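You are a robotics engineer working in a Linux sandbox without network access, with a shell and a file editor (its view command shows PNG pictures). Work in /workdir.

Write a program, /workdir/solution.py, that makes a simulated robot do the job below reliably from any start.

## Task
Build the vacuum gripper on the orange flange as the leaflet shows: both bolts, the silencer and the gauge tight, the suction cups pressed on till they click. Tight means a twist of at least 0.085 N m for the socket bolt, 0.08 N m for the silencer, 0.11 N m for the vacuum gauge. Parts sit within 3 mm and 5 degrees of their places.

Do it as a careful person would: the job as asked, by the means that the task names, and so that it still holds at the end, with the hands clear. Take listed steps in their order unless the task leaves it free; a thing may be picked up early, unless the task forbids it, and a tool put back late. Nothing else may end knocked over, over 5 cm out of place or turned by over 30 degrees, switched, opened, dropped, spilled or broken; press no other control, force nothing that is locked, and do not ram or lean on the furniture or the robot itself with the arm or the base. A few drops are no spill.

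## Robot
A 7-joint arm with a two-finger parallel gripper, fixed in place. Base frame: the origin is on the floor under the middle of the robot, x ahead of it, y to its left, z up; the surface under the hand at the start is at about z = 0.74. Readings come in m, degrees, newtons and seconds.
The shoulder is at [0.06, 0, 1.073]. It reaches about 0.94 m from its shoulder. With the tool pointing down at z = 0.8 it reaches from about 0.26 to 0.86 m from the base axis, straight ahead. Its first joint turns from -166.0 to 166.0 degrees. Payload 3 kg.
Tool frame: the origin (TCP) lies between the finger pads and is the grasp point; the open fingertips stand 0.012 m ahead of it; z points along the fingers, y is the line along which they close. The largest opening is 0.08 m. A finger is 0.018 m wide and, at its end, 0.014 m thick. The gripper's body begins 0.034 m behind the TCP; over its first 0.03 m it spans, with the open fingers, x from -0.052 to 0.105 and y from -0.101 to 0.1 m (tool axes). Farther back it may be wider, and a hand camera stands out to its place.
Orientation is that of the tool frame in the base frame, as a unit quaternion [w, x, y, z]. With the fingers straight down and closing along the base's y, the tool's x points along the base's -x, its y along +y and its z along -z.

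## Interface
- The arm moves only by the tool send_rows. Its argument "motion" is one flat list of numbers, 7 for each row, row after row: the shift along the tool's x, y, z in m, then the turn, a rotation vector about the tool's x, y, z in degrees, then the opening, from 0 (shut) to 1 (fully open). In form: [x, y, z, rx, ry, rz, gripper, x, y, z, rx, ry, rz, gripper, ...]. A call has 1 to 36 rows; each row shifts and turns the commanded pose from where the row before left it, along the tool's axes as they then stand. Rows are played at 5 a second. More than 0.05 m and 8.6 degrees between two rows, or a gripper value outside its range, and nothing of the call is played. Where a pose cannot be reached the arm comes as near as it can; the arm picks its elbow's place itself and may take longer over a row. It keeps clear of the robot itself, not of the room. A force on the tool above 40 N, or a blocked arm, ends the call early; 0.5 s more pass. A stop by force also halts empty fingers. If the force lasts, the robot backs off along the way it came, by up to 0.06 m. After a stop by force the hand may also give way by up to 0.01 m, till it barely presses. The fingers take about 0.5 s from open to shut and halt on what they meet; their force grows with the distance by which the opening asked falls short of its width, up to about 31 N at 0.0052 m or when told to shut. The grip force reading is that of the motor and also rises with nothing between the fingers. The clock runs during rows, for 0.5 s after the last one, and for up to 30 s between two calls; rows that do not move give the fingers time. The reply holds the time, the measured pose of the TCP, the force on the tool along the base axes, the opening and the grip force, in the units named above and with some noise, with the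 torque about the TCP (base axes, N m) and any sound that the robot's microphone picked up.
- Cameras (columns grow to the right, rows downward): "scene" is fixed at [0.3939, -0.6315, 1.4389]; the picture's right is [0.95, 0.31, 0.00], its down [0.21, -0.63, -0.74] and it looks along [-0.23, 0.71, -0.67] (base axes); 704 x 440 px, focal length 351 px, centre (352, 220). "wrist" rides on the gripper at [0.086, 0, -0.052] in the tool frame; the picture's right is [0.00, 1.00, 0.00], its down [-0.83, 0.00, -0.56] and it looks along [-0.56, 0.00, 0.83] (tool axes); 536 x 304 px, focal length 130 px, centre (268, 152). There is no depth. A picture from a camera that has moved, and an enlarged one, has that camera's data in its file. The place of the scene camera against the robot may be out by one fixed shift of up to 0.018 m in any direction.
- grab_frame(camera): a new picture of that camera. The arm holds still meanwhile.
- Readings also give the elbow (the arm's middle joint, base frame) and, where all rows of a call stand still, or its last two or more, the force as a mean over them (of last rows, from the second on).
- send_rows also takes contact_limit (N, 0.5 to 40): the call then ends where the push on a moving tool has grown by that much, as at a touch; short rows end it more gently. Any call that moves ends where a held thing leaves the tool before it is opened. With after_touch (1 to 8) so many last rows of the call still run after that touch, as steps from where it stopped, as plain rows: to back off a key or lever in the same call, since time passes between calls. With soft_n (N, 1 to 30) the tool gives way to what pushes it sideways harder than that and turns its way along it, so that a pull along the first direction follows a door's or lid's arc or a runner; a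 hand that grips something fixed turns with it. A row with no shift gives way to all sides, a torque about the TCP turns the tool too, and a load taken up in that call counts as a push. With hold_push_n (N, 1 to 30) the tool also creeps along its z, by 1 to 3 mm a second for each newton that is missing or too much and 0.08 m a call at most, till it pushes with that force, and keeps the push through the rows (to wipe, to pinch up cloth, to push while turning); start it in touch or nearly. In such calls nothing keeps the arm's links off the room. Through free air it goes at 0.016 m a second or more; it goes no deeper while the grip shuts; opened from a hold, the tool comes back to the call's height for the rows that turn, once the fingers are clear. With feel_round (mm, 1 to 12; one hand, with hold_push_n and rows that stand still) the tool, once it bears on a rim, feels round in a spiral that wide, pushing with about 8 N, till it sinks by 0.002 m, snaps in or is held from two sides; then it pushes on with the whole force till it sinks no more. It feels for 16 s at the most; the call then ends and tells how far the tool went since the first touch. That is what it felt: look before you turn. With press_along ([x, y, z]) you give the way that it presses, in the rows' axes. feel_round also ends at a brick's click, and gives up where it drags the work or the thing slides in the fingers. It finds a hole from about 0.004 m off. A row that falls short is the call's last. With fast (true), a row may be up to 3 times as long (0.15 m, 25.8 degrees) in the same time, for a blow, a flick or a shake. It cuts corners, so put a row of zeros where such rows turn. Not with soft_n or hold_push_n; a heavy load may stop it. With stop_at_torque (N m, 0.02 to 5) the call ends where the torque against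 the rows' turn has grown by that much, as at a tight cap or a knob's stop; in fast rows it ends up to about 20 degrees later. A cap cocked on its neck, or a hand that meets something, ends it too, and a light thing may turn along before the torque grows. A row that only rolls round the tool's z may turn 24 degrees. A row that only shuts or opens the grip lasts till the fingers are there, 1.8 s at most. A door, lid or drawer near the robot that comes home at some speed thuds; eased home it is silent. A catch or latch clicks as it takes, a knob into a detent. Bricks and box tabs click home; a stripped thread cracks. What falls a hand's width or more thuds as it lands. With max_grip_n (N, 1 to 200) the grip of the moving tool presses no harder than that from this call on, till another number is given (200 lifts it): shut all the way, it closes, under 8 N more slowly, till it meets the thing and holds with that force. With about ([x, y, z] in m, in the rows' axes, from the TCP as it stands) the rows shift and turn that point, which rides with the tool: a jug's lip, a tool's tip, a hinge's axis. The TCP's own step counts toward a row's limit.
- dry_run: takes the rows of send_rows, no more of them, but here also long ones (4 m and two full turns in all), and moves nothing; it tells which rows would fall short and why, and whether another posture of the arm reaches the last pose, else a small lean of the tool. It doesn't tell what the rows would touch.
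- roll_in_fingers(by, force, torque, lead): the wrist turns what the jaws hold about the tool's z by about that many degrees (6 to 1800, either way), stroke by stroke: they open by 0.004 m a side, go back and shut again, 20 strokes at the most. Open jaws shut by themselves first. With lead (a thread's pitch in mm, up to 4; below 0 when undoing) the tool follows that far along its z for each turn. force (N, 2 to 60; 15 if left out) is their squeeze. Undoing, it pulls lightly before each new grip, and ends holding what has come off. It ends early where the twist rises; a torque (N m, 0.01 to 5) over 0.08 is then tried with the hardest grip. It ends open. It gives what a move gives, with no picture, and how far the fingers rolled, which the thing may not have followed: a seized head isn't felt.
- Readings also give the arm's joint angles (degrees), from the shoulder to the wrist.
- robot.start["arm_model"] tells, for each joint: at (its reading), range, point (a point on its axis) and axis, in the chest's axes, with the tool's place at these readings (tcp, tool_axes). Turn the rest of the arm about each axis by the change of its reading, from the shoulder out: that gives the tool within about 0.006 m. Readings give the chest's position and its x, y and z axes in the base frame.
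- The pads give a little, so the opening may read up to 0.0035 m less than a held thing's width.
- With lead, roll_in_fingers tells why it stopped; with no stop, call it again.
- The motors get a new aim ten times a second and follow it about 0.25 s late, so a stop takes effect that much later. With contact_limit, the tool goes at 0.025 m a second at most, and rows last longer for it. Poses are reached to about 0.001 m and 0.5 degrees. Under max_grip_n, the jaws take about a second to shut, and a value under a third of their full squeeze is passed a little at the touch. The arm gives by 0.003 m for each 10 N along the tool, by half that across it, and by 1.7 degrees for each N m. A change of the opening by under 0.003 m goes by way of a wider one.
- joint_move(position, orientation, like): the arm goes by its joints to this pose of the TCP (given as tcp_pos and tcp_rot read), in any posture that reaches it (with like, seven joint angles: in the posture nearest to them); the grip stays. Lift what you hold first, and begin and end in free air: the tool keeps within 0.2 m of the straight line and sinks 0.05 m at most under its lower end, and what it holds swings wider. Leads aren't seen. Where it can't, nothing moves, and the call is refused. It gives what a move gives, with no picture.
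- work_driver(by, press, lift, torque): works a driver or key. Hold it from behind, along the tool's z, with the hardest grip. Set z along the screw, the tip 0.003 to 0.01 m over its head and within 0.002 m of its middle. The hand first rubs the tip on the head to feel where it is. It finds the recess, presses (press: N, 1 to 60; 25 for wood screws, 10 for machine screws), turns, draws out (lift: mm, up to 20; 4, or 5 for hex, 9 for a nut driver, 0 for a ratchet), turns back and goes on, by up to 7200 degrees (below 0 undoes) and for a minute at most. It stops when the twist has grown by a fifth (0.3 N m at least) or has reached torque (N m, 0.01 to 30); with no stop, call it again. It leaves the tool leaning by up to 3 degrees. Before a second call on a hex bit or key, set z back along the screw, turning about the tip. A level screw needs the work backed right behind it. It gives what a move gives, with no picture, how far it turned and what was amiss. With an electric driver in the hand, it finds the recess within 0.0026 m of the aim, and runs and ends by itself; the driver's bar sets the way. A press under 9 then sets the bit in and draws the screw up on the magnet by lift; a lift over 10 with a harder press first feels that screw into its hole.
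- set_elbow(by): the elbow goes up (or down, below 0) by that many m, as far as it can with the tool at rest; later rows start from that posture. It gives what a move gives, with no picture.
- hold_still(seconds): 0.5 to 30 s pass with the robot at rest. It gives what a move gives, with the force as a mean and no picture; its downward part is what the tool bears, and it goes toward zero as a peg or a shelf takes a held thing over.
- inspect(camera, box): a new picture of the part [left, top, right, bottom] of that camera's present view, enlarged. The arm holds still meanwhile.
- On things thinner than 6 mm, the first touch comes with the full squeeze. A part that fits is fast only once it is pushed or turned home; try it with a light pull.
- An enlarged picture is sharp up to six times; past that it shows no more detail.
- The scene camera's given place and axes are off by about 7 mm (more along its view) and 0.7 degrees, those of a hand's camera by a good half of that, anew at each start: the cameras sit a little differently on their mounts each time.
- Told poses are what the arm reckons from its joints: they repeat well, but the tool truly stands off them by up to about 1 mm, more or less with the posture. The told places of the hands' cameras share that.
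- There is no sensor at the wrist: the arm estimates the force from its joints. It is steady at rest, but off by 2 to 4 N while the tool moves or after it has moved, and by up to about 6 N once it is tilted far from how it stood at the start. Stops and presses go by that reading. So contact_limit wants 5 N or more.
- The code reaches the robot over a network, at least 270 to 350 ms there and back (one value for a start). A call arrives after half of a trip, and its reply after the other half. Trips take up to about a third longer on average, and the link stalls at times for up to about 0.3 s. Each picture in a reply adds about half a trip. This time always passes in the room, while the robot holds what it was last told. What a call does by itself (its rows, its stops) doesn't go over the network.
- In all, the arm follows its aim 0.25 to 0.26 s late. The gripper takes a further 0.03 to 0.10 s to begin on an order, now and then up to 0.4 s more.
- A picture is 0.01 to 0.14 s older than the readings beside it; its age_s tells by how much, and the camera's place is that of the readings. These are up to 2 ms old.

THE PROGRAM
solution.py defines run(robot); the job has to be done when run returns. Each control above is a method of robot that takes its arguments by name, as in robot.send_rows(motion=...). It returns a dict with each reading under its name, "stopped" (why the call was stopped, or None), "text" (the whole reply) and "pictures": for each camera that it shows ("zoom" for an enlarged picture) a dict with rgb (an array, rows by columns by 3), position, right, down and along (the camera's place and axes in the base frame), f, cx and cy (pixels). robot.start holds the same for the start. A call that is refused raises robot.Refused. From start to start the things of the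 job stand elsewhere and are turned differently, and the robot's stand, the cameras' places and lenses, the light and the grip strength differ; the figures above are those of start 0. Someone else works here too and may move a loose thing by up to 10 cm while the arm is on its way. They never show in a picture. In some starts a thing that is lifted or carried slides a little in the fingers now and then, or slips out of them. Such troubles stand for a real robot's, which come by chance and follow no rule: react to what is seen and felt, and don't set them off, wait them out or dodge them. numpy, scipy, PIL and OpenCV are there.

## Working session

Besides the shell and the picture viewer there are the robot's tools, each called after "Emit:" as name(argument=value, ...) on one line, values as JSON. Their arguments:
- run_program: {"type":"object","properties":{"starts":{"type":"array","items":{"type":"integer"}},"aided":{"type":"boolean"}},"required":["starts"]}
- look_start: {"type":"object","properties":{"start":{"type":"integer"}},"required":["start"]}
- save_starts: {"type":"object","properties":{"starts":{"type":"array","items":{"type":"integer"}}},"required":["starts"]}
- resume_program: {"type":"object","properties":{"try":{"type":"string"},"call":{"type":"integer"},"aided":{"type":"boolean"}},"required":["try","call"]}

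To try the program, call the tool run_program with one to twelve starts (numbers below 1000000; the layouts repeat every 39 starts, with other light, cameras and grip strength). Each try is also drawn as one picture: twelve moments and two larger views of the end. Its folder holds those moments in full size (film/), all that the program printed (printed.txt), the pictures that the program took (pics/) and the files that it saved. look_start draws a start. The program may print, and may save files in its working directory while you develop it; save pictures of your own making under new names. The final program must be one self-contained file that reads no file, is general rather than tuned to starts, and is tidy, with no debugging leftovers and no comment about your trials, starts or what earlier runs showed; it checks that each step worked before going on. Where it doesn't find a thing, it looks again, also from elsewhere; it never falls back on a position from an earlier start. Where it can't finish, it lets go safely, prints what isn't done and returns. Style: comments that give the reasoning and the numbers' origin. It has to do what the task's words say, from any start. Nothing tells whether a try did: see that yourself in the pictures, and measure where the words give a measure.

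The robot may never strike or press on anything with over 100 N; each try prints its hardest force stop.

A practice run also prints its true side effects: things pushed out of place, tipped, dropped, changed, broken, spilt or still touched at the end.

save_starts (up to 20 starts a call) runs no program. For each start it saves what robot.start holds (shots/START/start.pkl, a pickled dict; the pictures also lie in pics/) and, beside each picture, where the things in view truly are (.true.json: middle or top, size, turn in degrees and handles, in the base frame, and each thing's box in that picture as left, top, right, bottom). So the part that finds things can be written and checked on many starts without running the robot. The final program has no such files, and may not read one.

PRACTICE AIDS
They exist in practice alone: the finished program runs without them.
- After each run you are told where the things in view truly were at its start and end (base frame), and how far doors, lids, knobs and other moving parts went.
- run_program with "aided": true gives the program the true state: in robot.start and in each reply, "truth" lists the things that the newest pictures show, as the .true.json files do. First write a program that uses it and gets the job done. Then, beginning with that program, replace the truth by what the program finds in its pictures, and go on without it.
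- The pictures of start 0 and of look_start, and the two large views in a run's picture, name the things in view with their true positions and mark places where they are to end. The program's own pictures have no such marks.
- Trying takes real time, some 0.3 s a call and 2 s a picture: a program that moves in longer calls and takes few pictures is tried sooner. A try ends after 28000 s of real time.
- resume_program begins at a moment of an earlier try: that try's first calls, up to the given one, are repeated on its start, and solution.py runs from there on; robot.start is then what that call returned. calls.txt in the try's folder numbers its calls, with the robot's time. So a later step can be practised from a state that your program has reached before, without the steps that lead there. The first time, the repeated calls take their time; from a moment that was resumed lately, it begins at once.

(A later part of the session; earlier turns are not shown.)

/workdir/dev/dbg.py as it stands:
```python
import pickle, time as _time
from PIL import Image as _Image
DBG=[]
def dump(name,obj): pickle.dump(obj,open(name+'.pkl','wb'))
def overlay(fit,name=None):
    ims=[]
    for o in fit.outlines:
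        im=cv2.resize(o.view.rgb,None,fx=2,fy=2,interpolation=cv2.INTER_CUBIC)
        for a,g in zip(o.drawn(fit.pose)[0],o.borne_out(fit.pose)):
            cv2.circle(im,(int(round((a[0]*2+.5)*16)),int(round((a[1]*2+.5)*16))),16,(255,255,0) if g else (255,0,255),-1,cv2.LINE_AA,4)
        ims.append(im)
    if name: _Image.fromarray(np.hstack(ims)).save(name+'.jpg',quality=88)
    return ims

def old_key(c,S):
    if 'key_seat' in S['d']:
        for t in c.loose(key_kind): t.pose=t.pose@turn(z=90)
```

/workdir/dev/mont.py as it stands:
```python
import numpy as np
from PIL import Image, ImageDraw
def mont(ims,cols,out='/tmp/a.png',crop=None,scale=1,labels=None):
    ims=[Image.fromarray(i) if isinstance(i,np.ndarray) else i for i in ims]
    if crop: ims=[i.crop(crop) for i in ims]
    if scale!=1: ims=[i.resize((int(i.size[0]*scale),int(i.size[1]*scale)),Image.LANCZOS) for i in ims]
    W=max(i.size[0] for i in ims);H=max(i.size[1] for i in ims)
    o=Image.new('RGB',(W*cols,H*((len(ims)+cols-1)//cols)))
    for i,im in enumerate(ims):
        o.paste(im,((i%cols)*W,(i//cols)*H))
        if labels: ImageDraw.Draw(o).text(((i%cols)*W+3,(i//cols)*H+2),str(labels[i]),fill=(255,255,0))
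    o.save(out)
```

```bash
cd /workdir; awk '/==== 11/,/==== 12/' runs/040_start117/log.txt | cut -c1-260 | grep -v "^     *\(suction\|peg\|drilled\|hex\|gauge stand\)"
```

```text
==== 11 the vacuum gauge t=886 call=337 [ 60.  20. -10. 117.   5.  43.  -4.]
> pick vacuum gauge t=886 call=337 [484. 600. 754.] tilt 0 yaw -85 lean 0 depth 7
 o126 fit_resting GAUGE 0.92 [-1.07  0.46 -0.08  0.    0.    0.  ]
 o127 fit_resting GAUGE 0.92 [-0.08  0.13 -0.09  0.    0.    0.  ]
 o128 fit_resting GAUGE 0.88 [ 0.07 -0.2   0.42  0.    0.    0.  ]
  home_in [0.09 0.25 0.66] 2.8s
 o129 fit_resting GAUGE 0.83 [0.06 0.04 0.06 0.   0.   0.  ]
!! TROUBLE the vacuum gauge is not in the fingers as it should be ['mount', 'fetch', 'pick', 'check_grip']
> recover  t=900 call=346
  t=902.9 send_rows {} STOP:stopped in row 1: the held thing left the tool; the commande
     tcp_pos: [0.4827, 0.5994, 0.8034]; wrist_force: [-0.2, -0.4, 0.6]; moment: [0.16, 0.04, -0.26]; width: 0.0; grasp_force: 16.5
!! TROUBLE the arm did not get where it was sent (stopped in row 1: the held thing left the tool; the commanded pose is now the measured one) ['work', 'attempt', 'recover', 'withdraw']
!! TROUBLE the vacuum gauge is not in the fingers as it should be ['work', 'attempt', 'recover', 'check_grip']
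> survey t=904
     vacuum gauge [489. 599. 751.] tilt 55 0.82
> pick vacuum gauge t=922 call=369 [489. 599. 751.] tilt 55 yaw 180 lean 20 depth 9
 o131 fit_resting GAUGE 0.71 [-0.4   0.11  0.06  0.1  -0.24 -0.14]
 o132 fit_resting GAUGE 0.72 [ 0.28 -0.22  0.08  0.09 -0.23 -0.15]
 o133 fit_resting GAUGE 0.64 [-0.43  0.06  0.43  0.01  2.08 -0.21]
 o134 fit_resting GAUGE 0.73 [ 0.39  0.11  0.09  0.1  -0.23 -0.14]
 o135 fit_resting GAUGE 0.69 [ 0.11  0.04 -0.44 -0.02 -0.09  0.01]
  home_in [0.1  0.11 0.24] 2.8s
 o136 fit_resting GAUGE 0.63 [-0.01  0.02  0.01 -0.01 -0.02 -0.01]
 o137 check_grip GAUGE 0.37 [ 0.03  0.12 -0.1   0.27 -0.03  0.  ]
 o138 check_grip GAUGE 0.67 [-0.25 -0.05  0.5   0.37 -0.33  0.  ]
> bring gripper plate t=954 call=379
 o139 check_grip GAUGE 0.64 [-0.05  0.41  0.18  0.3  -0.04  0.  ]
 o140 check_grip GAUGE 0.66 [-0.1   0.21  0.12 -0.17 -0.77  0.  ]
 o141 bring PLATE 0.86 [ 0.09 -0.36 -0.03  0.    0.   -0.24]
 o142 check_grip GAUGE 0.65 [-0.04  0.5   0.19  0.72 -0.01  0.  ]
 o143 check_grip GAUGE 0.66 [ 0.38  0.28 -0.05  0.44 -1.08  0.  ]
 o144 bring PLATE 0.84 [ 0.09  0.06  0.05  0.    0.   -0.03]
  home_in [ 0.15 -0.54  0.11] 13.5s
 o145 check_grip GAUGE 0.61 [-0.1  -0.03  0.04 -0.57  0.13  0.  ]
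 o146 check_grip GAUGE 0.51 [ 0.38  0.3  -0.39  0.37 -0.33  0.  ]
  t=983.4 send_rows {'contact_limit': 8} STOP:stopped in row 4: the force on the tool changed by as much a
     tcp_pos: [0.4754, 0.4305, 0.8676]; wrist_force: [-1.6, -1.3, 1.6]; moment: [0.19, -0.05, -0.15]; width: 0.0278; grasp_force: 20.8
> bring gripper plate t=985 call=397
 o147 check_grip GAUGE 0.32 [-0.1  -0.   -0.86  0.13  0.5   0.  ]
 o148 check_grip GAUGE 0.56 [ 0.12 -0.42 -0.19 -0.7  -0.04  0.  ]
 o149 bring PLATE 0.85 [ 0.12  0.1  -0.06  0.    0.    0.03]
 o150 check_grip GAUGE 0.55 [ 0.02 -0.06  0.07 -0.85  0.21  0.  ]
 o151 check_grip GAUGE 0.48 [ 0.08  0.05 -0.02  0.16  0.71  0.  ]
 o152 bring PLATE 0.84 [-0.1  -0.04  0.1   0.    0.    0.04]
  home_in [0.16 0.26 0.34] 5.7s
 o153 check_grip GAUGE 0.46 [ 0.02 -0.31  0.13 -2.18  0.28  0.  ]
 o154 check_grip GAUGE 0.56 [-0.1  -0.38  0.13 -0.19 -1.59  0.  ]
  home_in [ 0.36 -0.02 -0.5 ] 6.1s
 o155 check_grip GAUGE 0.49 [-0.03 -0.12 -0.12  0.32 -0.34  0.  ]
 o156 check_grip GAUGE 0.55 [-0.02  0.16 -0.01 -0.03  0.15  0.  ]
  t=1008.2 send_rows {'contact_limit': 8} STOP:stopped in row 3: the force on the tool changed by as much a
     tcp_pos: [0.4741, 0.429, 0.8678]; wrist_force: [0.0, -1.5, 1.9]; moment: [0.2, 0.1, -0.26]; width: 0.0278; grasp_force: 20.8
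  t=1019.6 send_rows {'hold_push_n': 8, 'feel_round': 3, 'press_along': [0.4277320211930377, 0.018610860732322987, 0.9037139779315801]} STOP:stopped in row 5: it sank and bears again, or is held from t
     tcp_pos: [0.4717, 0.427, 0.866]; wrist_force: [0.1, 0.4, -0.2]; mean force: [-0.97, -0.4, 7.32]; moment: [0.09, 0.16, -0.16]; width: 0.0278; grasp_force: 21.1; the tool went since the first touch: [-0.0023, -0.0022, -0.0014]
> bring gripper plate t=1021 call=417
 o157 check_grip GAUGE 0.52 [-0.03 -0.09 -0.2   0.15 -0.41  0.  ]
 o158 check_grip GAUGE 0.59 [ 0.14 -0.06 -0.04 -0.05 -0.35  0.  ]
 o159 bring PLATE 0.85 [ 0.02  0.02 -0.01  0.    0.   -0.01]
 o160 check_grip GAUGE 0.50 [-0.04 -0.03 -0.26 -0.08 -0.32  0.  ]
 o161 check_grip GAUGE 0.51 [-0.05 -0.29 -0.22 -1.12 -0.37  0.  ]
 o162 bring PLATE 0.83 [-0.16  0.02 -0.15  0.    0.   -0.05]
  home_in [ 0.37 -0.05 -0.09] 8.4s
 o163 check_grip GAUGE 0.50 [-0.02 -0.12 -0.26 -0.29 -0.03  0.  ]
 o164 check_grip GAUGE 0.44 [ 0.18 -0.23  0.01 -0.25 -0.22  0.  ]
  t=1039.0 send_rows {'contact_limit': 8} STOP:stopped in row 4: the force on the tool changed by as much a
     tcp_pos: [0.4735, 0.4293, 0.8669]; wrist_force: [-0.2, -1.4, -0.2]; moment: [0.13, 0.23, -0.09]; width: 0.0278; grasp_force: 21.4
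  t=1047.8 send_rows {'hold_push_n': 8, 'feel_round': 3, 'press_along': [0.42278673565559655, 0.014490073929560532, 0.9061133559942715]} STOP:stopped in row 5: it sank and bears again, or is held from t
     tcp_pos: [0.4726, 0.4272, 0.8657]; wrist_force: [-0.1, 0.5, -0.5]; mean force: [-1.52, -1.71, 7.5]; moment: [0.11, 0.09, -0.17]; width: 0.0278; grasp_force: 21.0; the tool went since the first touch: [-0.0009, -0.0021, -0.0007]
!! TROUBLE the vacuum gauge does not go in ['attempt', 'screw_on', 'mount', 'insert']
> recover  t=1050 call=432
 o165 check_grip GAUGE 0.40 [-0.05  0.06 -0.4  -0.05 -0.74  0.  ]
 o166 check_grip GAUGE 0.54 [ 0.23 -0.02 -0.13  0.71  0.14  0.  ]
> survey t=1053
     vacuum gauge [489. 600. 751.] tilt 55 0.82
> bring gripper plate t=1108 call=485
 o168 check_grip GAUGE 0.46 [ 0.01 -0.02  0.05 -0.51  0.72  0.  ]
 o169 check_grip GAUGE 0.49 [-0.08 -0.05 -0.08  0.56  0.61  0.  ]
 o170 bring PLATE 0.88 [-0.11 -0.36  0.02  0.    0.    0.1 ]
 o171 check_grip GAUGE 0.39 [0.01 0.14 0.05 0.2  0.76 0.  ]
 o172 check_grip GAUGE 0.41 [ 0.14 -0.1  -0.33 -0.1  -1.42  0.  ]
 o173 bring PLATE 0.82 [-0.04  0.14  0.1   0.    0.    0.05]
  home_in [-0.01  0.32  0.49] 5.7s
 o174 check_grip GAUGE 0.42 [ 0.04 -0.43  0.45  1.75  0.7   0.  ]
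 o175 check_grip GAUGE 0.42 [ 0.11 -0.12  0.16  0.33  0.57  0.  ]
  home_in [-0.58 -0.92  1.41] 16.1s
 o176 check_grip GAUGE 0.45 [-0.04 -0.01 -0.35 -0.38 -0.6   0.  ]
 o177 check_grip GAUGE 0.52 [ 0.09 -0.16  0.14 -0.1   1.18  0.  ]
  home_in [-0.01 -0.08  0.78] 6.2s
 o178 check_grip GAUGE 0.54 [-0.01 -0.2  -0.07 -1.93 -0.01  0.  ]
 o179 check_grip GAUGE 0.45 [ 0.13 -0.06 -0.09  0.28  0.55  0.  ]
  home_in [-0.17 -0.03  0.31] 1.2s
 o180 check_grip GAUGE 0.42 [ 0.01 -0.39 -0.19  0.72  0.07  0.  ]
 o181 check_grip GAUGE 0.46 [-0.24 -0.25 -0.09  0.38  0.28  0.  ]
  t=1174.4 send_rows {'contact_limit': 8} STOP:stopped in row 6: the force on the tool changed by as much a
     tcp_pos: [0.4714, 0.4261, 0.8665]; wrist_force: [-1.8, -0.6, 0.8]; moment: [0.1, 0.13, -0.32]; width: 0.0278; grasp_force: 21.2
> bring gripper plate t=1176 call=525
 o182 check_grip GAUGE 0.36 [ 0.05  0.07  0.45 -0.18  1.1   0.  ]
 o183 check_grip GAUGE 0.55 [-0.12  0.29  0.02  0.36 -0.33  0.  ]
 o184 bring PLATE 0.85 [ 0.14  0.18 -0.22  0.    0.   -0.07]
 o185 check_grip GAUGE 0.48 [ 0.02 -0.19  0.2   0.03  0.34  0.  ]
 o186 check_grip GAUGE 0.46 [ 0.14 -0.03 -0.06 -0.11  0.32  0.  ]
 o187 bring PLATE 0.84 [-0.1  -0.05 -0.02  0.    0.    0.01]
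  home_in [-0.08 -0.28 -0.17] 6.0s
 o188 check_grip GAUGE 0.44 [ 0.    0.31 -0.05  0.64 -0.41  0.  ]
 o189 check_grip GAUGE 0.45 [ 0.33 -0.06 -0.08  0.17  2.13  0.  ]
  t=1191.2 send_rows {'contact_limit': 8} STOP:stopped in row 4: the force on the tool changed by as much a
     tcp_pos: [0.4733, 0.4239, 0.8676]; wrist_force: [-1.2, -1.3, 1.4]; moment: [0.19, 0.0, -0.45]; width: 0.0278; grasp_force: 20.8
  t=1199.0 send_rows {'hold_push_n': 8, 'feel_round': 3, 'press_along': [0.4825420132974174, -0.004335114124329964, 0.8758620965588156]} STOP:stopped in row 5: it sank and bears again, or is held from t
     tcp_pos: [0.4757, 0.4202, 0.8654]; wrist_force: [-1.0, -1.9, -0.5]; mean force: [-1.22, -0.62, 8.09]; moment: [0.26, 0.05, -0.27]; width: 0.0278; grasp_force: 20.9; the tool went since the first touch: [0.0024, -0.0035, -0.0018]
> bring gripper plate t=1201 call=538
 o190 check_grip GAUGE 0.43 [-0.   -0.33 -0.32 -0.29 -0.8   0.  ]
 o191 check_grip GAUGE 0.59 [-0.22  0.27 -0.08  0.29  2.69  0.  ]
 o192 bring PLATE 0.86 [ 0.11  0.04 -0.13  0.    0.   -0.02]
 o193 check_grip GAUGE 0.61 [ 0.03 -0.47 -0.03  0.19  0.28  0.  ]
 o194 check_grip GAUGE 0.57 [ 0.01 -0.2   0.07 -0.46 -0.1   0.  ]
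 o195 bring PLATE 0.83 [-0.04 -0.02  0.2   0.    0.   -0.  ]
  home_in [ 0.46 -0.09 -0.29] 8.1s
 o196 check_grip GAUGE 0.66 [ 0.04 -0.52 -0.04  0.17  0.4   0.  ]
 o197 check_grip GAUGE 0.63 [-0.32 -0.1   0.65 -0.48 -1.14  0.  ]
  t=1217.6 send_rows {'contact_limit': 8} STOP:stopped in row 3: the force on the tool changed by as much a
     tcp_pos: [0.4752, 0.4212, 0.8666]; wrist_force: [-0.2, -1.1, 1.9]; moment: [0.16, 0.12, -0.3]; width: 0.0278; grasp_force: 21.1
> let_go  t=1218 call=551
 o198 height_over PLATE 0.84 [-0.25 -0.21 -0.09  0.    0.   -0.01]
 o199 height_over GAUGE 0.75 [-0.06 -0.03  0.24 -0.02 -0.23  0.  ]
 o200 height_over GAUGE 0.75 [-0.06 -0.03  0.34 -0.02 -0.23  0.  ]
  height vacuum gauge 35.24 want 35.2
  home_in [-0.35 -0.43  0.79] 9.9s
  t=1298.9 roll_in_fingers {'by': 1440, 'force': 15, 'torque': 0.21000000000000002, 'lead': 1.0} 
     tcp_pos: [0.4701, 0.4292, 0.8643]; wrist_force: [-0.3, -2.0, 1.6]; mean force: [0.35, -2.38, 0.88]; moment: [0.21, 0.22, -0.24]; width: 0.044; grasp_force: 0.2; fingers rolled: 1080.0; strokes: 7
  home_in [ 0.15  0.27 -0.06] 4.2s
  t=1322.2 roll_in_fingers {'by': 1440, 'force': 15, 'torque': 0.21000000000000002, 'lead': 1.0} STOP:the twist at the wrist rose to the torque asked for
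     tcp_pos: [0.4699, 0.4283, 0.8653]; wrist_force: [-1.4, 0.5, 0.7]; mean force: [-1.67, 0.29, 0.74]; moment: [-0.15, -0.01, -0.19]; width: 0.043; grasp_force: 0.0; fingers rolled: 2.0; strokes: 2; stopped: the twist at the wrist rose to the torque asked for
  home_in [ 0.25 -0.33  0.84] 9.0s
  twist borne 0.26 10s
 o201 height_over PLATE 0.84 [-0.01  0.04 -0.24  0.    0.    0.02]
 o202 height_over GAUGE 0.92 [-0.17  0.16 -0.45 -0.07 -0.13  0.  ]
 o203 height_over GAUGE 0.92 [-0.18  0.16 -0.36 -0.07 -0.13  0.  ]
  height vacuum gauge 32.25 want 32.1
==== 12 suction cup 1 t=1346 call=589 [ 54.  18.  -8. 117.   4.  45. -26.]
```

```bash
cd /workdir; cat ov.py; python3 ov.py runs/040_start117 136 138 146 156 181 197
```

```text
import sys,glob
sys.path.insert(0,'/workdir/dev')
from mont import mont
from PIL import Image
d=sys.argv[1] if '/' in sys.argv[1] else glob.glob(f'/workdir/runs/{sys.argv[1]}*')[0]
ims=[];lab=[]
for a in sys.argv[2:]:
    f=(glob.glob(f'{d}/o{int(a):03d}_*') if a.isdigit() else glob.glob(f'{d}/{a}*'))[0]
    im=Image.open(f); 
    if im.size[0]>1072: im=im.crop((im.size[0]-1072,0,im.size[0],608))
    ims.append(im.resize((536,304),Image.LANCZOS)); lab.append(f.split('/')[-1])
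mont(ims,3 if len(ims)>4 else 2,labels=lab)
```

View /tmp/a.png

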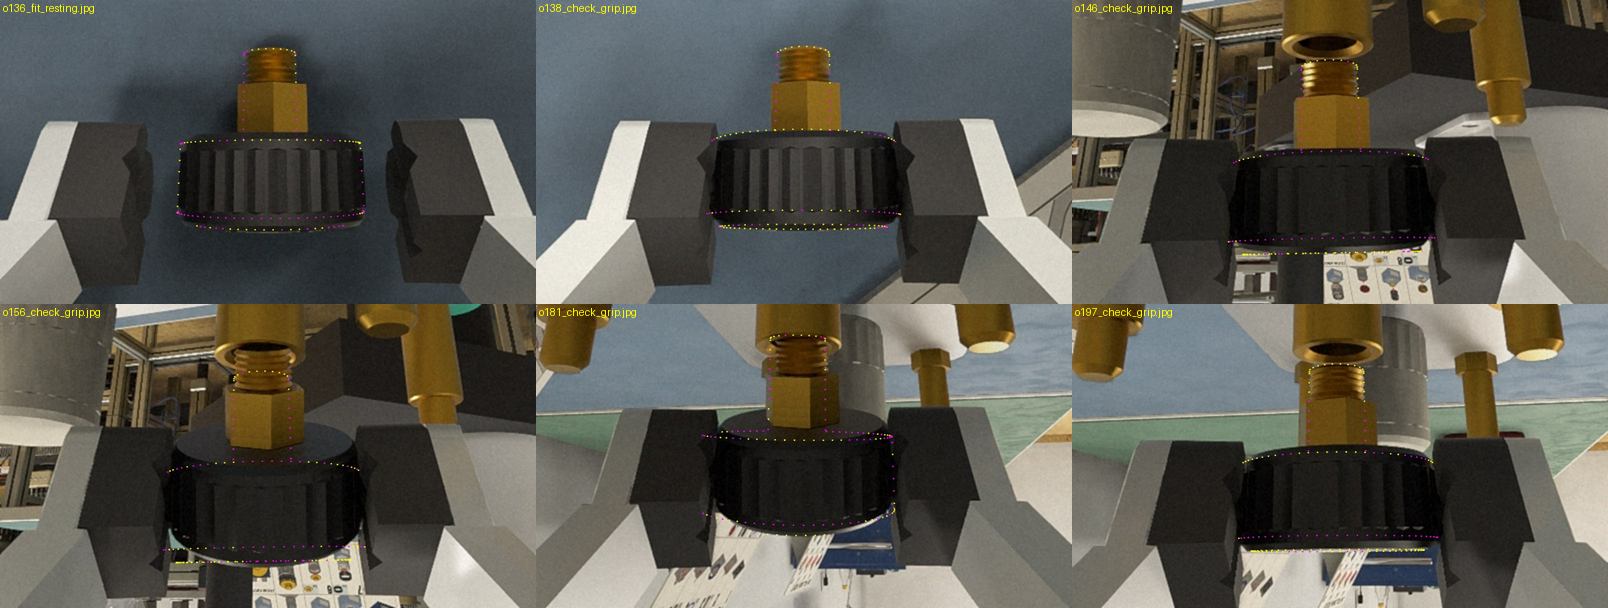

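```bash
cd /workdir; F='^     *\(suction\|peg\|drilled\|gauge stand\|socket\|silencer\|vacuum\|ejector\)'; awk '/==== 2 /,/==== 4 /' runs/040_start111/log.txt | cut -c1-200 | grep -v "$F" | grep -v "^ o"; echo ......; awk '/==== 6 /,/==== 7 /' runs/040_start111/log.txt | cut -c1-330 | grep -v "$F"
```

```text
==== 2 the adapter disc t=41 call=35 [-6. 38. -2. 70.  1. 72. -7.]
> pick adapter disc t=41 call=35 [844.  25. 747.] tilt 0 yaw -138 lean 0 depth 6
  home_in [ 0.07  0.36 -0.36] 4.9s
> put_down  t=69 call=47
  t=74.8 send_rows {} STOP:stopped in row 2: the held thing left the tool; the commande
     tcp_pos: [0.5534, 0.3165, 0.7847]; wrist_force: [-0.1, -1.0, 0.4]; moment: [0.1, 0.1, 0.14]; width: 0.0; grasp_force: 19.8
!! TROUBLE the arm did not get where it was sent (stopped in row 2: the held thing left the tool; the commanded pose is now the measured one) ['fit_disc', 'mount', 'fetch', 'put_down']
> recover  t=75 call=49
!! TROUBLE the adapter disc is not in the fingers as it should be ['work', 'attempt', 'recover', 'check_grip']
> survey t=80
     hex key [ 715. -353.  793.] tilt 1 0.00
     gripper plate [656. 145. 763.] tilt 0 1.03
     adapter disc [553. 318. 747.] tilt 0 0.86
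> pick adapter disc t=95 call=72 [553. 318. 747.] tilt 0 yaw -107 lean 0 depth 6
  home_in [ 0.25  0.44 -0.13] 2.5s
> bring flange t=122 call=82
  home_in [-0.13  0.05  0.17] 7.0s
  t=142.2 send_rows {'contact_limit': 12} 
     tcp_pos: [0.6843, -0.0854, 0.8051]; wrist_force: [-2.4, 0.1, 8.7]; moment: [-0.11, 0.15, 0.3]; width: 0.0565; grasp_force: 28.5
> let_go  t=142 call=95
  height adapter disc -0.15 want 0.0
==== 3 the gripper plate t=147 call=100 [ 17.  33. -27. 108.  21.  43.  98.]
> pick suction cup t=147 call=100 [ 634. -184.  761.] tilt 0 yaw 202 lean 0 depth -2
  home_in [ 0.08  0.04 -0.76] 2.5s
> put_down  t=169 call=110
  t=177.6 send_rows {'contact_limit': 10} 
     tcp_pos: [0.5518, 0.316, 0.7629]; wrist_force: [0.0, -1.5, 5.4]; moment: [-0.11, 0.15, 0.1]; width: 0.0283; grasp_force: 28.8
> let_go  t=178 call=113
> pick gripper plate t=181 call=115 [656. 145. 763.] tilt 0 yaw -126 lean 0 depth 6
  home_in [ 0.08  0.12 -0.39] 5.0s
> bring flange t=198 call=127
  t=201.5 send_rows {} STOP:stopped in row 10: the held thing left the tool; the command
     tcp_pos: [0.6789, -0.0441, 0.8927]; wrist_force: [1.4, -5.4, -2.7]; moment: [0.44, 0.16, 0.12]; width: 0.0; grasp_force: 21.0
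!! TROUBLE the arm did not get where it was sent (stopped in row 10: the held thing left the tool; the commanded pose is now the measured one) ['mount', 'insert', 'bring', 'travel']
> recover  t=202 call=128
!! TROUBLE the gripper plate is not in the fingers as it should be ['work', 'attempt', 'recover', 'check_grip']
> survey t=207
     hex key [ 715. -353.  793.] tilt 0 0.00
     gripper plate [662. 129. 763.] tilt 0 1.04
> make_room socket bolt t=221 call=151
> draw_nearer hex key drilled block socket bolt t=221 call=151
> slide peg board t=221 call=151 [-35.  19.   0.]
> pick peg board t=221 call=151 [ 626. -254.  748.] tilt 0 yaw 200 lean 0 depth 8 ROUGH
  home_in [ 0.26 -0.47  0.55] 2.5s
> let_go  t=266 call=160
> survey t=269
     hex key [ 715. -353.  793.] tilt 0 0.00
     gripper plate [662. 129. 763.] tilt 0 1.02
> make_room socket bolt t=285 call=182
> draw_nearer hex key drilled block socket bolt t=285 call=182
> slide peg board t=285 call=182 [-35.  19.   0.]
> pick peg board t=285 call=182 [ 591. -236.  748.] tilt 0 yaw 200 lean 0 depth 8 ROUGH
  home_in [-0.07  0.32  0.49] 5.0s
> let_go  t=333 call=193
> survey t=336
     hex key [ 715. -353.  793.] tilt 1 0.00
     gripper plate [662. 129. 763.] tilt 0 1.01
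> pick gripper plate t=352 call=215 [662. 129. 763.] tilt 0 yaw -128 lean 0 depth 6
  home_in [-0.02  0.06 -0.49] 2.6s
> bring flange t=378 call=225
  home_in [ 0.42 -0.1   0.47] 7.2s
  t=394.7 send_rows {'contact_limit': 14} STOP:stopped in row 7: the force on the tool changed by as much a
     tcp_pos: [0.6842, -0.0849, 0.8388]; wrist_force: [0.9, -2.9, -1.0]; moment: [0.03, 0.0, 0.06]; width: 0.0196; grasp_force: 29.0
> bring flange t=396 call=239
  home_in [-0.32 -0.26 -0.35] 4.8s
  t=408.2 send_rows {'contact_limit': 14} 
     tcp_pos: [0.6844, -0.0848, 0.8311]; wrist_force: [2.3, 0.3, 3.6]; moment: [-0.01, 0.18, 0.28]; width: 0.0196; grasp_force: 29.0
> let_go  t=408 call=250
  height gripper plate 13.66 want 14.0
==== 4 putting in bolt 1 t=412 call=254 [-13.  28.   6. 109.  -5.  45. -42.]
......
==== 6 tightening bolt 1 t=487 call=312 [  3.  28. -12. 108.  22.  47.  67.]
> pick hex key t=487 call=312 [ 715. -353.  793.] tilt 1 yaw 186 lean 0 depth 0
 o97 fit_resting KEY 0.91 [-0.51  0.27  0.15 -0.56  0.58  0.76]
 o98 fit_resting KEY 0.91 [-0.48 -0.36  0.14 -0.53  0.58  0.76]
 o99 fit_resting KEY 0.92 [-0.16 -0.04  0.24  0.19 -0.36 -0.16]
 o100 fit_resting KEY 0.89 [ 0.19  0.04 -0.08  0.06 -0.19  0.02]
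  home_in [ 0.01 -0.02  0.55] 2.5s
 o101 fit_resting KEY 0.92 [ 0.42  0.06 -0.22  0.04 -0.31  0.02]
 o102 check_grip KEY 0.95 [-0.14  0.07 -0.04 -0.11 -0.47 -0.24]
 o103 check_grip KEY 0.90 [-0.13  0.08  0.03 -0.12 -0.3  -0.34]
> bring gripper plate t=502 call=323
 o104 check_grip KEY 0.93 [-0.15  0.12 -0.03 -0.02 -0.47 -0.49]
 o105 bring PLATE 0.81 [-0.13 -0.15 -0.02  0.    0.    0.03]
 o106 check_grip KEY 0.94 [-0.13  0.1  -0.05 -0.05 -0.06 -0.45]
 o107 bring PLATE 0.83 [0.04 0.02 0.03 0.   0.   0.01]
  home_in [ 0.06 -0.37 -0.01] 4.9s
 o108 check_grip KEY 0.97 [-0.14  0.09 -0.01 -0.06 -0.2  -0.49]
  t=569.3 work_driver {'by': 3600, 'press': 10, 'lift': 5, 'torque': 0.25} 
     tcp_pos: [0.6844, -0.1034, 0.9095]; wrist_force: [1.8, 0.9, 0.1]; moment: [-0.32, 0.2, 0.35]; width: 0.0176; grasp_force: 29.2; turned: 693.0
 o109 check_grip KEY 0.91 [-0.1   0.03  0.04 -0.18  0.21 -0.32]
  home_in [-0.4  -0.03 -0.09] 3.4s
  t=629.9 work_driver {'by': 3600, 'press': 10, 'lift': 5, 'torque': 0.25} STOP:the twist has grown
     tcp_pos: [0.6836, -0.1032, 0.9014]; wrist_force: [2.4, -0.3, 1.4]; moment: [0.05, 0.17, 0.37]; width: 0.0176; grasp_force: 28.8; turned: 766.0; stopped: the twist has grown
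!! TROUBLE the arm did not get where it was sent (it fell short) ['run', 'work', 'attempt', 'tighten_bolt']
> recover  t=632 call=343
 o110 check_grip KEY 0.91 [-0.1   0.03  0.05 -0.32 -0.16 -0.33]
> survey t=638
     hex key [ 715. -352.  793.] tilt 1 0.00
 o112 check_grip KEY 0.96 [-0.03  0.04  0.16 -0.28  0.27 -0.45]
> bring gripper plate t=656 call=369
 o113 check_grip KEY 0.97 [-0.13  0.07  0.17 -0.11  0.1  -0.52]
 o114 bring PLATE 0.80 [ 0.11  0.04 -0.11  0.    0.   -0.04]
 o115 check_grip KEY 0.96 [-0.09  0.06  0.17 -0.17  0.17 -0.48]
 o116 bring PLATE 0.82 [-0.03 -0.04  0.06  0.    0.    0.  ]
  home_in [0.13 0.36 0.04] 7.1s
 o117 check_grip KEY 0.95 [-0.09  0.06  0.16 -0.08  0.26 -0.55]
  t=688.6 work_driver {'by': 3600, 'press': 10, 'lift': 5, 'torque': 0.25} STOP:the twist has grown
     tcp_pos: [0.6851, -0.103, 0.9015]; wrist_force: [3.1, -2.0, 0.7]; moment: [0.18, 0.35, 0.15]; width: 0.0176; grasp_force: 28.9; turned: 4.0; stopped: the twist has grown
 o118 check_grip KEY 0.95 [-0.09  0.06  0.16 -0.1   0.43 -0.61]
  home_in [-0.25 -0.39 -0.56] 1.2s
  t=708.8 work_driver {'by': 3600, 'press': 10, 'lift': 5, 'torque': 0.25} STOP:the twist has grown
     tcp_pos: [0.6842, -0.1028, 0.9016]; wrist_force: [3.8, -0.7, -0.4]; moment: [-0.06, 0.41, 0.13]; width: 0.0176; grasp_force: 28.6; turned: 5.0; stopped: the twist has grown
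==== 7 tightening bolt 2 t=711 call=389 [ -17.   23.    8.  108.   -5.   48. -163.]
```

```bash
cd /workdir; F='^     *\(suction\|peg\|drilled\|gauge stand\|socket\|silencer\|vacuum\|ejector\)'; awk '/==== 7 /,/==== 8 /' runs/040_start115/log.txt | cut -c1-420 | grep -v "$F"; echo ......; awk '/==== 6 /,/==== 7 /' runs/040_start113/log.txt | cut -c1-200 | grep -v "$F" | head -60
```

```text
==== 7 tightening bolt 2 t=458 call=210 [ 34.  35.  18.  91. -13.  56. -23.]
 o80 check_grip KEY 0.94 [ 0.08  0.02  0.23 -0.41  0.36 -0.19]
> bring gripper plate t=458 call=211
 o81 check_grip KEY 0.92 [ 0.08  0.02  0.16 -0.35  0.43 -0.18]
 o82 bring PLATE 0.84 [ 0.   -0.   -0.1   0.    0.    0.04]
 o83 check_grip KEY 0.91 [ 0.07  0.03  0.16 -0.4   0.46 -0.11]
 o84 bring PLATE 0.86 [-0.06 -0.11 -0.14  0.    0.   -0.07]
  home_in [-0.37  0.34 -0.05] 9.6s
 o85 check_grip KEY 0.90 [ 0.05  0.03  0.09 -0.37  0.69 -0.03]
  t=530.4 work_driver {'by': 3600, 'press': 10, 'lift': 5, 'torque': 0.25} 
     tcp_pos: [0.4941, 0.5427, 0.9092]; wrist_force: [1.1, -1.6, -1.3]; moment: [0.14, 0.14, -0.15]; width: 0.0177; grasp_force: 28.6; turned: 632.0
 o86 check_grip KEY 0.90 [ 0.09 -0.01  0.2  -0.44  0.99  0.12]
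  home_in [-0.12  0.02  0.52] 1.3s
  t=597.5 work_driver {'by': 3600, 'press': 10, 'lift': 5, 'torque': 0.25} STOP:the bit has found no recess
     tcp_pos: [0.498, 0.5423, 0.9067]; wrist_force: [0.5, -1.6, -2.1]; mean force: [0.52, -0.84, 2.37]; moment: [0.11, 0.04, -0.07]; width: 0.0177; grasp_force: 29.3; turned: 0.0; stopped: the bit has found no recess
 o87 check_grip KEY 0.91 [ 0.08  0.04  0.31 -0.39  0.99  0.05]
  home_in [-0.14 -0.23  0.2 ] 1.2s
  t=655.4 work_driver {'by': 3600, 'press': 10, 'lift': 5, 'torque': 0.25} 
     tcp_pos: [0.4944, 0.5426, 0.9076]; wrist_force: [0.3, -0.7, -1.2]; moment: [0.11, 0.06, -0.16]; width: 0.0177; grasp_force: 29.7; turned: 452.0
 o88 check_grip KEY 0.89 [ 0.05  0.02  0.19 -0.44  1.42  0.06]
  home_in [ 0.38  0.59 -0.18] 3.7s
  t=680.8 work_driver {'by': 3600, 'press': 10, 'lift': 5, 'torque': 0.25} STOP:the twist has grown
     tcp_pos: [0.494, 0.5428, 0.9016]; wrist_force: [0.0, -0.5, 1.8]; moment: [0.03, 0.13, -0.07]; width: 0.0177; grasp_force: 29.4; turned: 35.0; stopped: the twist has grown
 o89 check_grip KEY 0.88 [ 0.05  0.06 -0.07 -0.36 -0.99 -0.13]
  home_in [0.31 0.37 0.7 ] 3.7s
  t=750.4 work_driver {'by': 3600, 'press': 10, 'lift': 5, 'torque': 0.25} STOP:the bit has found no recess
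     tcp_pos: [0.4971, 0.5385, 0.905]; wrist_force: [-0.2, -1.9, -1.1]; mean force: [0.32, -1.02, 3.48]; moment: [0.23, 0.12, -0.09]; width: 0.0177; grasp_force: 29.0; turned: 0.0; stopped: the bit has found no recess
 o90 check_grip KEY 0.92 [ 0.08 -0.04  0.2  -0.32  0.55  0.12]
  home_in [ 0.03  0.02 -0.08] 1.2s
  t=802.7 work_driver {'by': 3600, 'press': 10, 'lift': 5, 'torque': 0.25} STOP:the twist has grown
     tcp_pos: [0.4941, 0.5436, 0.9011]; wrist_force: [0.8, -1.2, -1.5]; moment: [0.13, 0.0, -0.05]; width: 0.0177; grasp_force: 29.0; turned: 5.0; stopped: the twist has grown
 o91 check_grip KEY 0.79 [ 0.02  0.04 -0.19 -0.25 -0.48 -0.2 ]
 o92 check_grip KEY 0.93 [ 0.5   0.05 -0.21  0.02  0.13 -0.28]
  home_in [ 0.   -0.2  -0.29] 1.2s
  t=817.5 work_driver {'by': 3600, 'press': 10, 'lift': 5, 'torque': 0.25} STOP:the twist has grown
     tcp_pos: [0.4948, 0.5437, 0.9012]; wrist_force: [1.2, -0.7, 0.8]; moment: [0.12, 0.11, -0.16]; width: 0.0177; grasp_force: 29.1; turned: 0.0; stopped: the twist has grown
==== 8 putting the key back t=820 call=262 [ 30.  36.  26.  91. -18.  56. -63.]
......
==== 6 tightening bolt 1 t=480 call=268 [40. 48. -1. 74.  1. 59. 74.]
> make_room hex key t=480 call=268
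> draw_nearer hex key drilled block hex key t=480 call=268
> pick suction cup t=480 call=268 [662. 281. 753.] tilt 0 yaw -115 lean 0 depth -2
 o84 fit_resting CUP 0.87 [-0.35 -0.19  0.34  0.    0.    0.  ]
 o85 fit_resting CUP 0.87 [-0.01 -0.17  0.34  0.    0.    0.  ]
 o86 fit_resting CUP 0.93 [ 0.02  0.07 -0.21  0.    0.    0.  ]
  home_in [-0.17 -0.52 -0.22] 5.3s
 o87 fit_resting CUP 0.91 [ 0.02 -0.04  0.02  0.    0.    0.  ]
 o88 check_grip CUP 0.79 [ 0.05 -0.12 -0.53  0.37 -0.46  0.  ]
 o89 check_grip CUP 0.62 [ 0.58 -0.05 -0.25  0.19 -0.48  0.  ]
> put_down  t=499 call=280
  t=506.2 send_rows {'contact_limit': 10} 
     tcp_pos: [0.4124, 0.5123, 0.7627]; wrist_force: [0.5, -0.5, 1.7]; moment: [-0.14, 0.06, 0.05]; width: 0.0282; grasp_force: 34.2
> let_go  t=506 call=283
> make_room hex key t=510 call=285
> draw_nearer hex key drilled block hex key t=510 call=285
> slide peg board t=510 call=285 [-37. -15.   0.]
> pick peg board t=510 call=285 [753. 280. 748.] tilt 0 yaw 250 lean 0 depth 8 ROUGH
 o90 fit_resting BOARD 1.00 [-0.16 -0.09 -0.04  0.    0.   -0.04]
 o91 fit_resting BOARD 1.00 [ 0.18 -0.14  0.    0.    0.   -0.04]
 o92 fit_resting BOARD 1.00 [ 0.01 -0.02  0.    0.    0.    0.04]
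 o93 fit_resting BOARD 1.00 [-0.1   0.02 -0.05  0.    0.   -0.01]
  home_in [-0.2  -0.14 -0.11] 5.0s
 o94 fit_resting BOARD 1.00 [-0.02 -0.07  0.03  0.    0.    0.02]
> let_go  t=529 call=296
> survey t=533
     hex key [859. 335. 793.] tilt 0 0.00
> make_room hex key t=549 call=318
> draw_nearer hex key drilled block hex key t=549 call=318
> pick silencer t=549 call=318 [719. 187. 754.] tilt 0 yaw -124 lean 0 depth 6
 o96 fit_resting SILENCER 0.89 [ 0.2  -0.14  0.13  0.    0.    0.  ]
 o97 fit_resting SILENCER 0.89 [-0.13 -0.16  0.13  0.    0.    0.  ]
 o98 fit_resting SILENCER 0.87 [-0.26 -0.07  0.33  0.    0.    0.  ]
  home_in [ 0.34  0.19 -0.26] 2.6s
 o99 fit_resting SILENCER 0.75 [ 0.24  0.13 -0.39  0.    0.    0.  ]
 o100 check_grip SILENCER 0.66 [ 0.   -0.11 -0.31  0.04  0.04  0.  ]
 o101 check_grip SILENCER 0.63 [ 0.18 -0.07  0.3  -0.45 -0.25  0.  ]
> put_down  t=573 call=328
  t=581.3 send_rows {'contact_limit': 10} 
     tcp_pos: [0.3116, 0.6147, 0.7699]; wrist_force: [-3.1, -2.5, 9.2]; moment: [-0.09, -0.21, -0.05]; width: 0.0246; grasp_force: 33.9
> let_go  t=581 call=331
> make_room hex key t=586 call=334
> draw_nearer hex key drilled block hex key t=586 call=334
> slide peg board t=586 call=334 [-37. -15.   0.]
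> pick peg board t=586 call=334 [717. 265. 748.] tilt 0 yaw 250 lean 0 depth 8 ROUGH
 o102 fit_resting BOARD 1.00 [-0.2   0.16 -0.08  0.    0.   -0.02]
 o103 fit_resting BOARD 1.00 [ 0.12  0.17 -0.08  0.    0.   -0.02]
 o104 fit_resting BOARD 1.00 [ 0.13 -0.02 -0.07  0.    0.    0.  ]
 o105 fit_resting BOARD 1.00 [ 0.    0.01 -0.04  0.    0.    0.01]
  home_in [-0.47  0.19  0.42] 5.0s
 o106 fit_resting BOARD 1.00 [-0.01 -0.04 -0.01  0.    0.   -0.  ]
> let_go  t=606 call=345
> survey t=609
     hex key [859. 335. 793.] tilt 0 0.00
> make_room hex key t=625 call=367
> draw_nearer hex key drilled block hex key t=625 call=367
> slide hex key t=625 call=367 [-78. -33.   0.]
> pick hex key t=625 call=367 [859. 335. 793.] tilt 0 yaw 241 lean -30 depth 0 ROUGH
 o108 fit_resting KEY 0.91 [ 0.75  1.33 -0.4  -0.21  0.16 -1.02]
```

```bash
cd /workdir; cat dev/off.py; ls runs/040_start117/pics | wc -l; grep -n "inspect" runs/040_start117/calls.txt | sed -n '150,215p' | cut -c1-120 | head -70; ls runs/040_start117/pics | tail -5
```

```text
import pickle,glob,sys,time
sys.path[:0]=['/workdir/dev','/workdir']
from mont import mont
exec(''.join(open(f).read() for f in sorted(glob.glob('/workdir/src/*.py')))+open('/workdir/dev/dbg.py').read())
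np.set_printoptions(suppress=True,linewidth=200,precision=2)
def mk(d,corr=None):
    v=View.__new__(View); v.__dict__.update(d); v.smooth=cv2.GaussianBlur(v.rgb.astype(np.float32),(0,0),.7)
    if corr is not None: v.pose=v.told@corr
    return v
KINDS={k.name:k for k in list(globals().values()) if isinstance(k,Kind)}
def load(run,step):
    d=(glob.glob(f'/workdir/runs/{run}')+glob.glob(f'/workdir/runs/{run}*'))[0]; S=pickle.load(open(f'{d}/state{step:02d}.pkl','rb'))
    class R: start={**pickle.load(open('/workdir/shots/0/start.pkl','rb')),**S['model']}
    c=Job(R); c.camera.mount=S.get('mount',shift(86.4,0,-52)@turn(y=-34.17)@turn(z=90)); c.camera.correction=S['corr']; c.arm.aim=c.arm.pose=S['aim']; c.arm.opening=c.arm.width=S['opening']; c.__dict__.update(S['d'])
    for n,p,m,e in S['things']:
        t=Thing(KINDS[n],p,m); t.__dict__.update(e); c.things.append(t)
    c.flange=c.things[0]
    old_key(c,S)
    for k in('held','plate'): setattr(c,k,None if S[k] is None else c.things[S[k]])
    if S['grasp']: c.grasp=Grasp(0,0,0); c.grasp.__dict__.update(S['grasp'])
    if S['area'] is not None:
        c.search=Search.__new__(Search); c.search.ground=place(c.flange.pose, grid(span(-600, 700, 3.), span(-400, 450, 3.), [-50])[:, :, 0])
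        sh=c.search.ground.shape[:2]; c.search.area=np.unpackbits(S['area'])[:sh[0]*sh[1]].reshape(sh)>0
    return c
560
403:403 993.0 s inspect
407:407 997.6 s inspect
414:414 1006.0 s inspect
419:419 1024.7 s inspect
420:420 1025.7 s inspect
422:422 1028.1 s inspect
423:423 1029.1 s inspect
429:429 1036.5 s inspect
435:435 1053.7 s inspect
437:437 1060.9 s inspect
438:438 1061.5 s inspect
439:439 1062.1 s inspect
440:440 1062.7 s inspect
442:442 1065.4 s inspect
443:443 1066.0 s inspect
444:444 1066.5 s inspect
445:445 1067.1 s inspect
447:447 1069.8 s inspect
448:448 1070.3 s inspect
449:449 1070.8 s inspect
450:450 1071.4 s inspect
452:452 1074.6 s inspect
453:453 1075.2 s inspect
454:454 1075.7 s inspect
455:455 1076.3 s inspect
457:457 1085.3 s inspect
458:458 1085.8 s inspect
459:459 1086.4 s inspect
460:460 1087.0 s inspect
462:462 1089.9 s inspect
463:463 1090.5 s inspect
464:464 1091.2 s inspect
465:465 1091.7 s inspect
467:467 1094.6 s inspect
468:468 1095.2 s inspect
469:469 1095.8 s inspect
470:470 1096.3 s inspect
472:472 1099.3 s inspect
473:473 1099.9 s inspect
474:474 1100.4 s inspect
475:475 1101.0 s inspect
477:477 1103.6 s inspect
478:478 1104.1 s inspect
479:479 1104.7 s inspect
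480:480 1105.2 s inspect
482:482 1108.2 s inspect
483:483 1108.7 s inspect
484:484 1109.3 s inspect
485:485 1109.8 s inspect
487:487 1128.2 s inspect
488:488 1129.3 s inspect
490:490 1131.6 s inspect
491:491 1132.7 s inspect
495:495 1137.3 s inspect
510:510 1155.7 s inspect
519:519 1166.8 s inspect
522:522 1170.5 s inspect
527:527 1179.4 s inspect
528:528 1180.5 s inspect
530:530 1182.9 s inspect
531:531 1184.0 s inspect
535:535 1188.9 s inspect
540:540 1204.0 s inspect
541:541 1205.0 s inspect
543:543 1207.2 s inspect
544:544 1208.2 s inspect
744_zoom.png
749_zoom.json
749_zoom.png
750_zoom.json
750_zoom.png
```

```bash
cd /workdir; sed -n '336,400p' runs/040_start117/calls.txt | grep inspect | tr '\n' ';'; echo; ls runs/040_start117/pics | grep png | tr '\n' ' ' | cut -c1-4000; cat runs/040_start117/pics/750_zoom.json
```

```text
336 886.2 s inspect;337 886.9 s inspect;340 891.2 s inspect;342 893.4 s inspect;344 896.1 s inspect;351 908.7 s inspect;352 909.4 s inspect;353 909.9 s inspect;354 910.4 s inspect;356 913.1 s inspect;357 913.6 s inspect;358 914.2 s inspect;359 914.8 s inspect;361 917.4 s inspect;362 918.0 s inspect;363 918.5 s inspect;364 919.1 s inspect;366 922.1 s inspect;367 922.7 s inspect;368 923.3 s inspect;369 923.8 s inspect;372 945.4 s inspect;374 947.9 s inspect;376 950.6 s inspect;379 954.8 s inspect;381 964.1 s inspect;382 965.2 s inspect;384 967.5 s inspect;385 968.5 s inspect;395 980.9 s inspect;399 988.6 s inspect;400 989.6 s inspect;
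000_scene.png 000_wrist.png 001_wrist.png 003_zoom.png 006_zoom.png 008_zoom.png 011_zoom.png 013_zoom.png 016_zoom.png 018_zoom.png 021_zoom.png 022_zoom.png 023_zoom.png 024_zoom.png 026_zoom.png 027_zoom.png 029_zoom.png 030_zoom.png 032_zoom.png 033_zoom.png 035_zoom.png 036_zoom.png 038_zoom.png 040_zoom.png 041_zoom.png 042_zoom.png 045_wrist.png 046_zoom.png 048_zoom.png 053_zoom.png 057_zoom.png 059_zoom.png 060_zoom.png 063_zoom.png 064_zoom.png 069_zoom.png 074_zoom.png 075_zoom.png 078_wrist.png 079_zoom.png 081_zoom.png 086_zoom.png 090_zoom.png 092_zoom.png 094_zoom.png 096_zoom.png 097_zoom.png 104_zoom.png 109_zoom.png 110_zoom.png 113_wrist.png 114_zoom.png 116_zoom.png 118_zoom.png 122_zoom.png 124_zoom.png 125_zoom.png 127_zoom.png 129_zoom.png 131_zoom.png 136_zoom.png 137_zoom.png 139_wrist.png 140_zoom.png 142_zoom.png 149_zoom.png 152_zoom.png 155_zoom.png 156_zoom.png 158_zoom.png 159_zoom.png 170_zoom.png 175_zoom.png 176_zoom.png 178_wrist.png 179_zoom.png 181_zoom.png 186_zoom.png 189_zoom.png 190_zoom.png 192_zoom.png 193_zoom.png 196_zoom.png 197_zoom.png 201_zoom.png 205_zoom.png 211_zoom.png 218_zoom.png 220_zoom.png 221_zoom.png 223_zoom.png 224_zoom.png 233_zoom.png 237_zoom.png 243_zoom.png 249_zoom.png 254_zoom.png 264_zoom.png 265_zoom.png 267_zoom.png 268_zoom.png 272_zoom.png 277_wrist.png 278_zoom.png 280_zoom.png 289_zoom.png 292_zoom.png 294_zoom.png 295_zoom.png 297_zoom.png 298_zoom.png 302_zoom.png 307_zoom.png 308_zoom.png 311_wrist.png 312_zoom.png 314_zoom.png 318_zoom.png 321_zoom.png 323_zoom.png 324_zoom.png 326_zoom.png 327_zoom.png 331_zoom.png 335_zoom.png 336_zoom.png 378_zoom.png 379_zoom.png 381_wrist.png 382_zoom.png 384_zoom.png 386_zoom.png 393_zoom.png 394_zoom.png 395_zoom.png 396_zoom.png 398_zoom.png 399_zoom.png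 400_zoom.png 401_zoom.png 403_zoom.png 404_zoom.png 405_zoom.png 406_zoom.png 409_zoom.png 410_zoom.png 411_zoom.png 412_zoom.png 414_wrist.png 415_zoom.png 417_zoom.png 419_zoom.png 422_zoom.png 424_zoom.png 425_zoom.png 427_zoom.png 428_zoom.png 439_zoom.png 443_zoom.png 444_zoom.png 446_zoom.png 447_zoom.png 451_zoom.png 458_zoom.png 464_zoom.png 465_zoom.png 467_zoom.png 468_zoom.png 474_zoom.png 480_zoom.png 482_zoom.png 483_zoom.png 484_zoom.png 485_zoom.png 487_zoom.png 488_zoom.png 489_zoom.png 490_zoom.png 492_zoom.png 493_zoom.png 494_zoom.png 495_zoom.png 497_zoom.png 498_zoom.png 499_zoom.png 500_zoom.png 503_zoom.png 504_zoom.png 505_zoom.png 506_zoom.png 508_zoom.png 509_zoom.png 510_zoom.png 511_zoom.png 513_zoom.png 514_zoom.png 515_zoom.png 516_zoom.png 518_zoom.png 519_zoom.png 520_zoom.png 521_zoom.png 523_zoom.png 524_zoom.png 525_zoom.png 526_zoom.png 528_zoom.png 529_zoom.png 530_zoom.png 531_zoom.png 533_zoom.png 534_zoom.png 536_zoom.png 537_zoom.png 541_zoom.png 557_zoom.png 566_zoom.png 569_zoom.png 574_zoom.png 575_zoom.png 577_zoom.png 578_zoom.png 582_zoom.png 588_zoom.png 589_zoom.png 591_zoom.png 592_zoom.png 598_zoom.png 602_zoom.png 603_zoom.png 637_zoom.png 638_zoom.png 640_wrist.png 641_zoom.png 643_zoom.png 645_zoom.png 648_zoom.png 651_zoom.png 652_zoom.png 654_zoom.png 655_zoom.png 657_zoom.png 662_zoom.png 663_zoom.png 665_wrist.png 666_zoom.png 668_zoom.png 672_zoom.png 675_zoom.png 677_zoom.png 678_zoom.png 680_zoom.png 681_zoom.png 683_zoom.png 688_zoom.png 689_zoom.png 691_wrist.png 692_zoom.png 694_zoom.png 698_zoom.png 701_zoom.png 703_zoom.png 704_zoom.png 707_zoom.png 708_zoom.png 716_zoom.png 721_zoom.png 722_zoom.png 724_wrist.png 725_zoom.png 727_zoom.png 731_zoom.png 734_zoom.png 736_zoom.png 737_zoom.png 739_zoom.png 740_zoom.png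 744_zoom.png 749_zoom.png 750_zoom.png 
{"position": [0.385, 0.4069, 0.9756], "right": [-0.9848, -0.1734, 0.0125], "down": [-0.1382, 0.8243, 0.549], "along": [-0.1056, 0.539, -0.8357], "f": 749.8, "cx": 259.4, "cy": 94.4, "age_s": 0.111}
```

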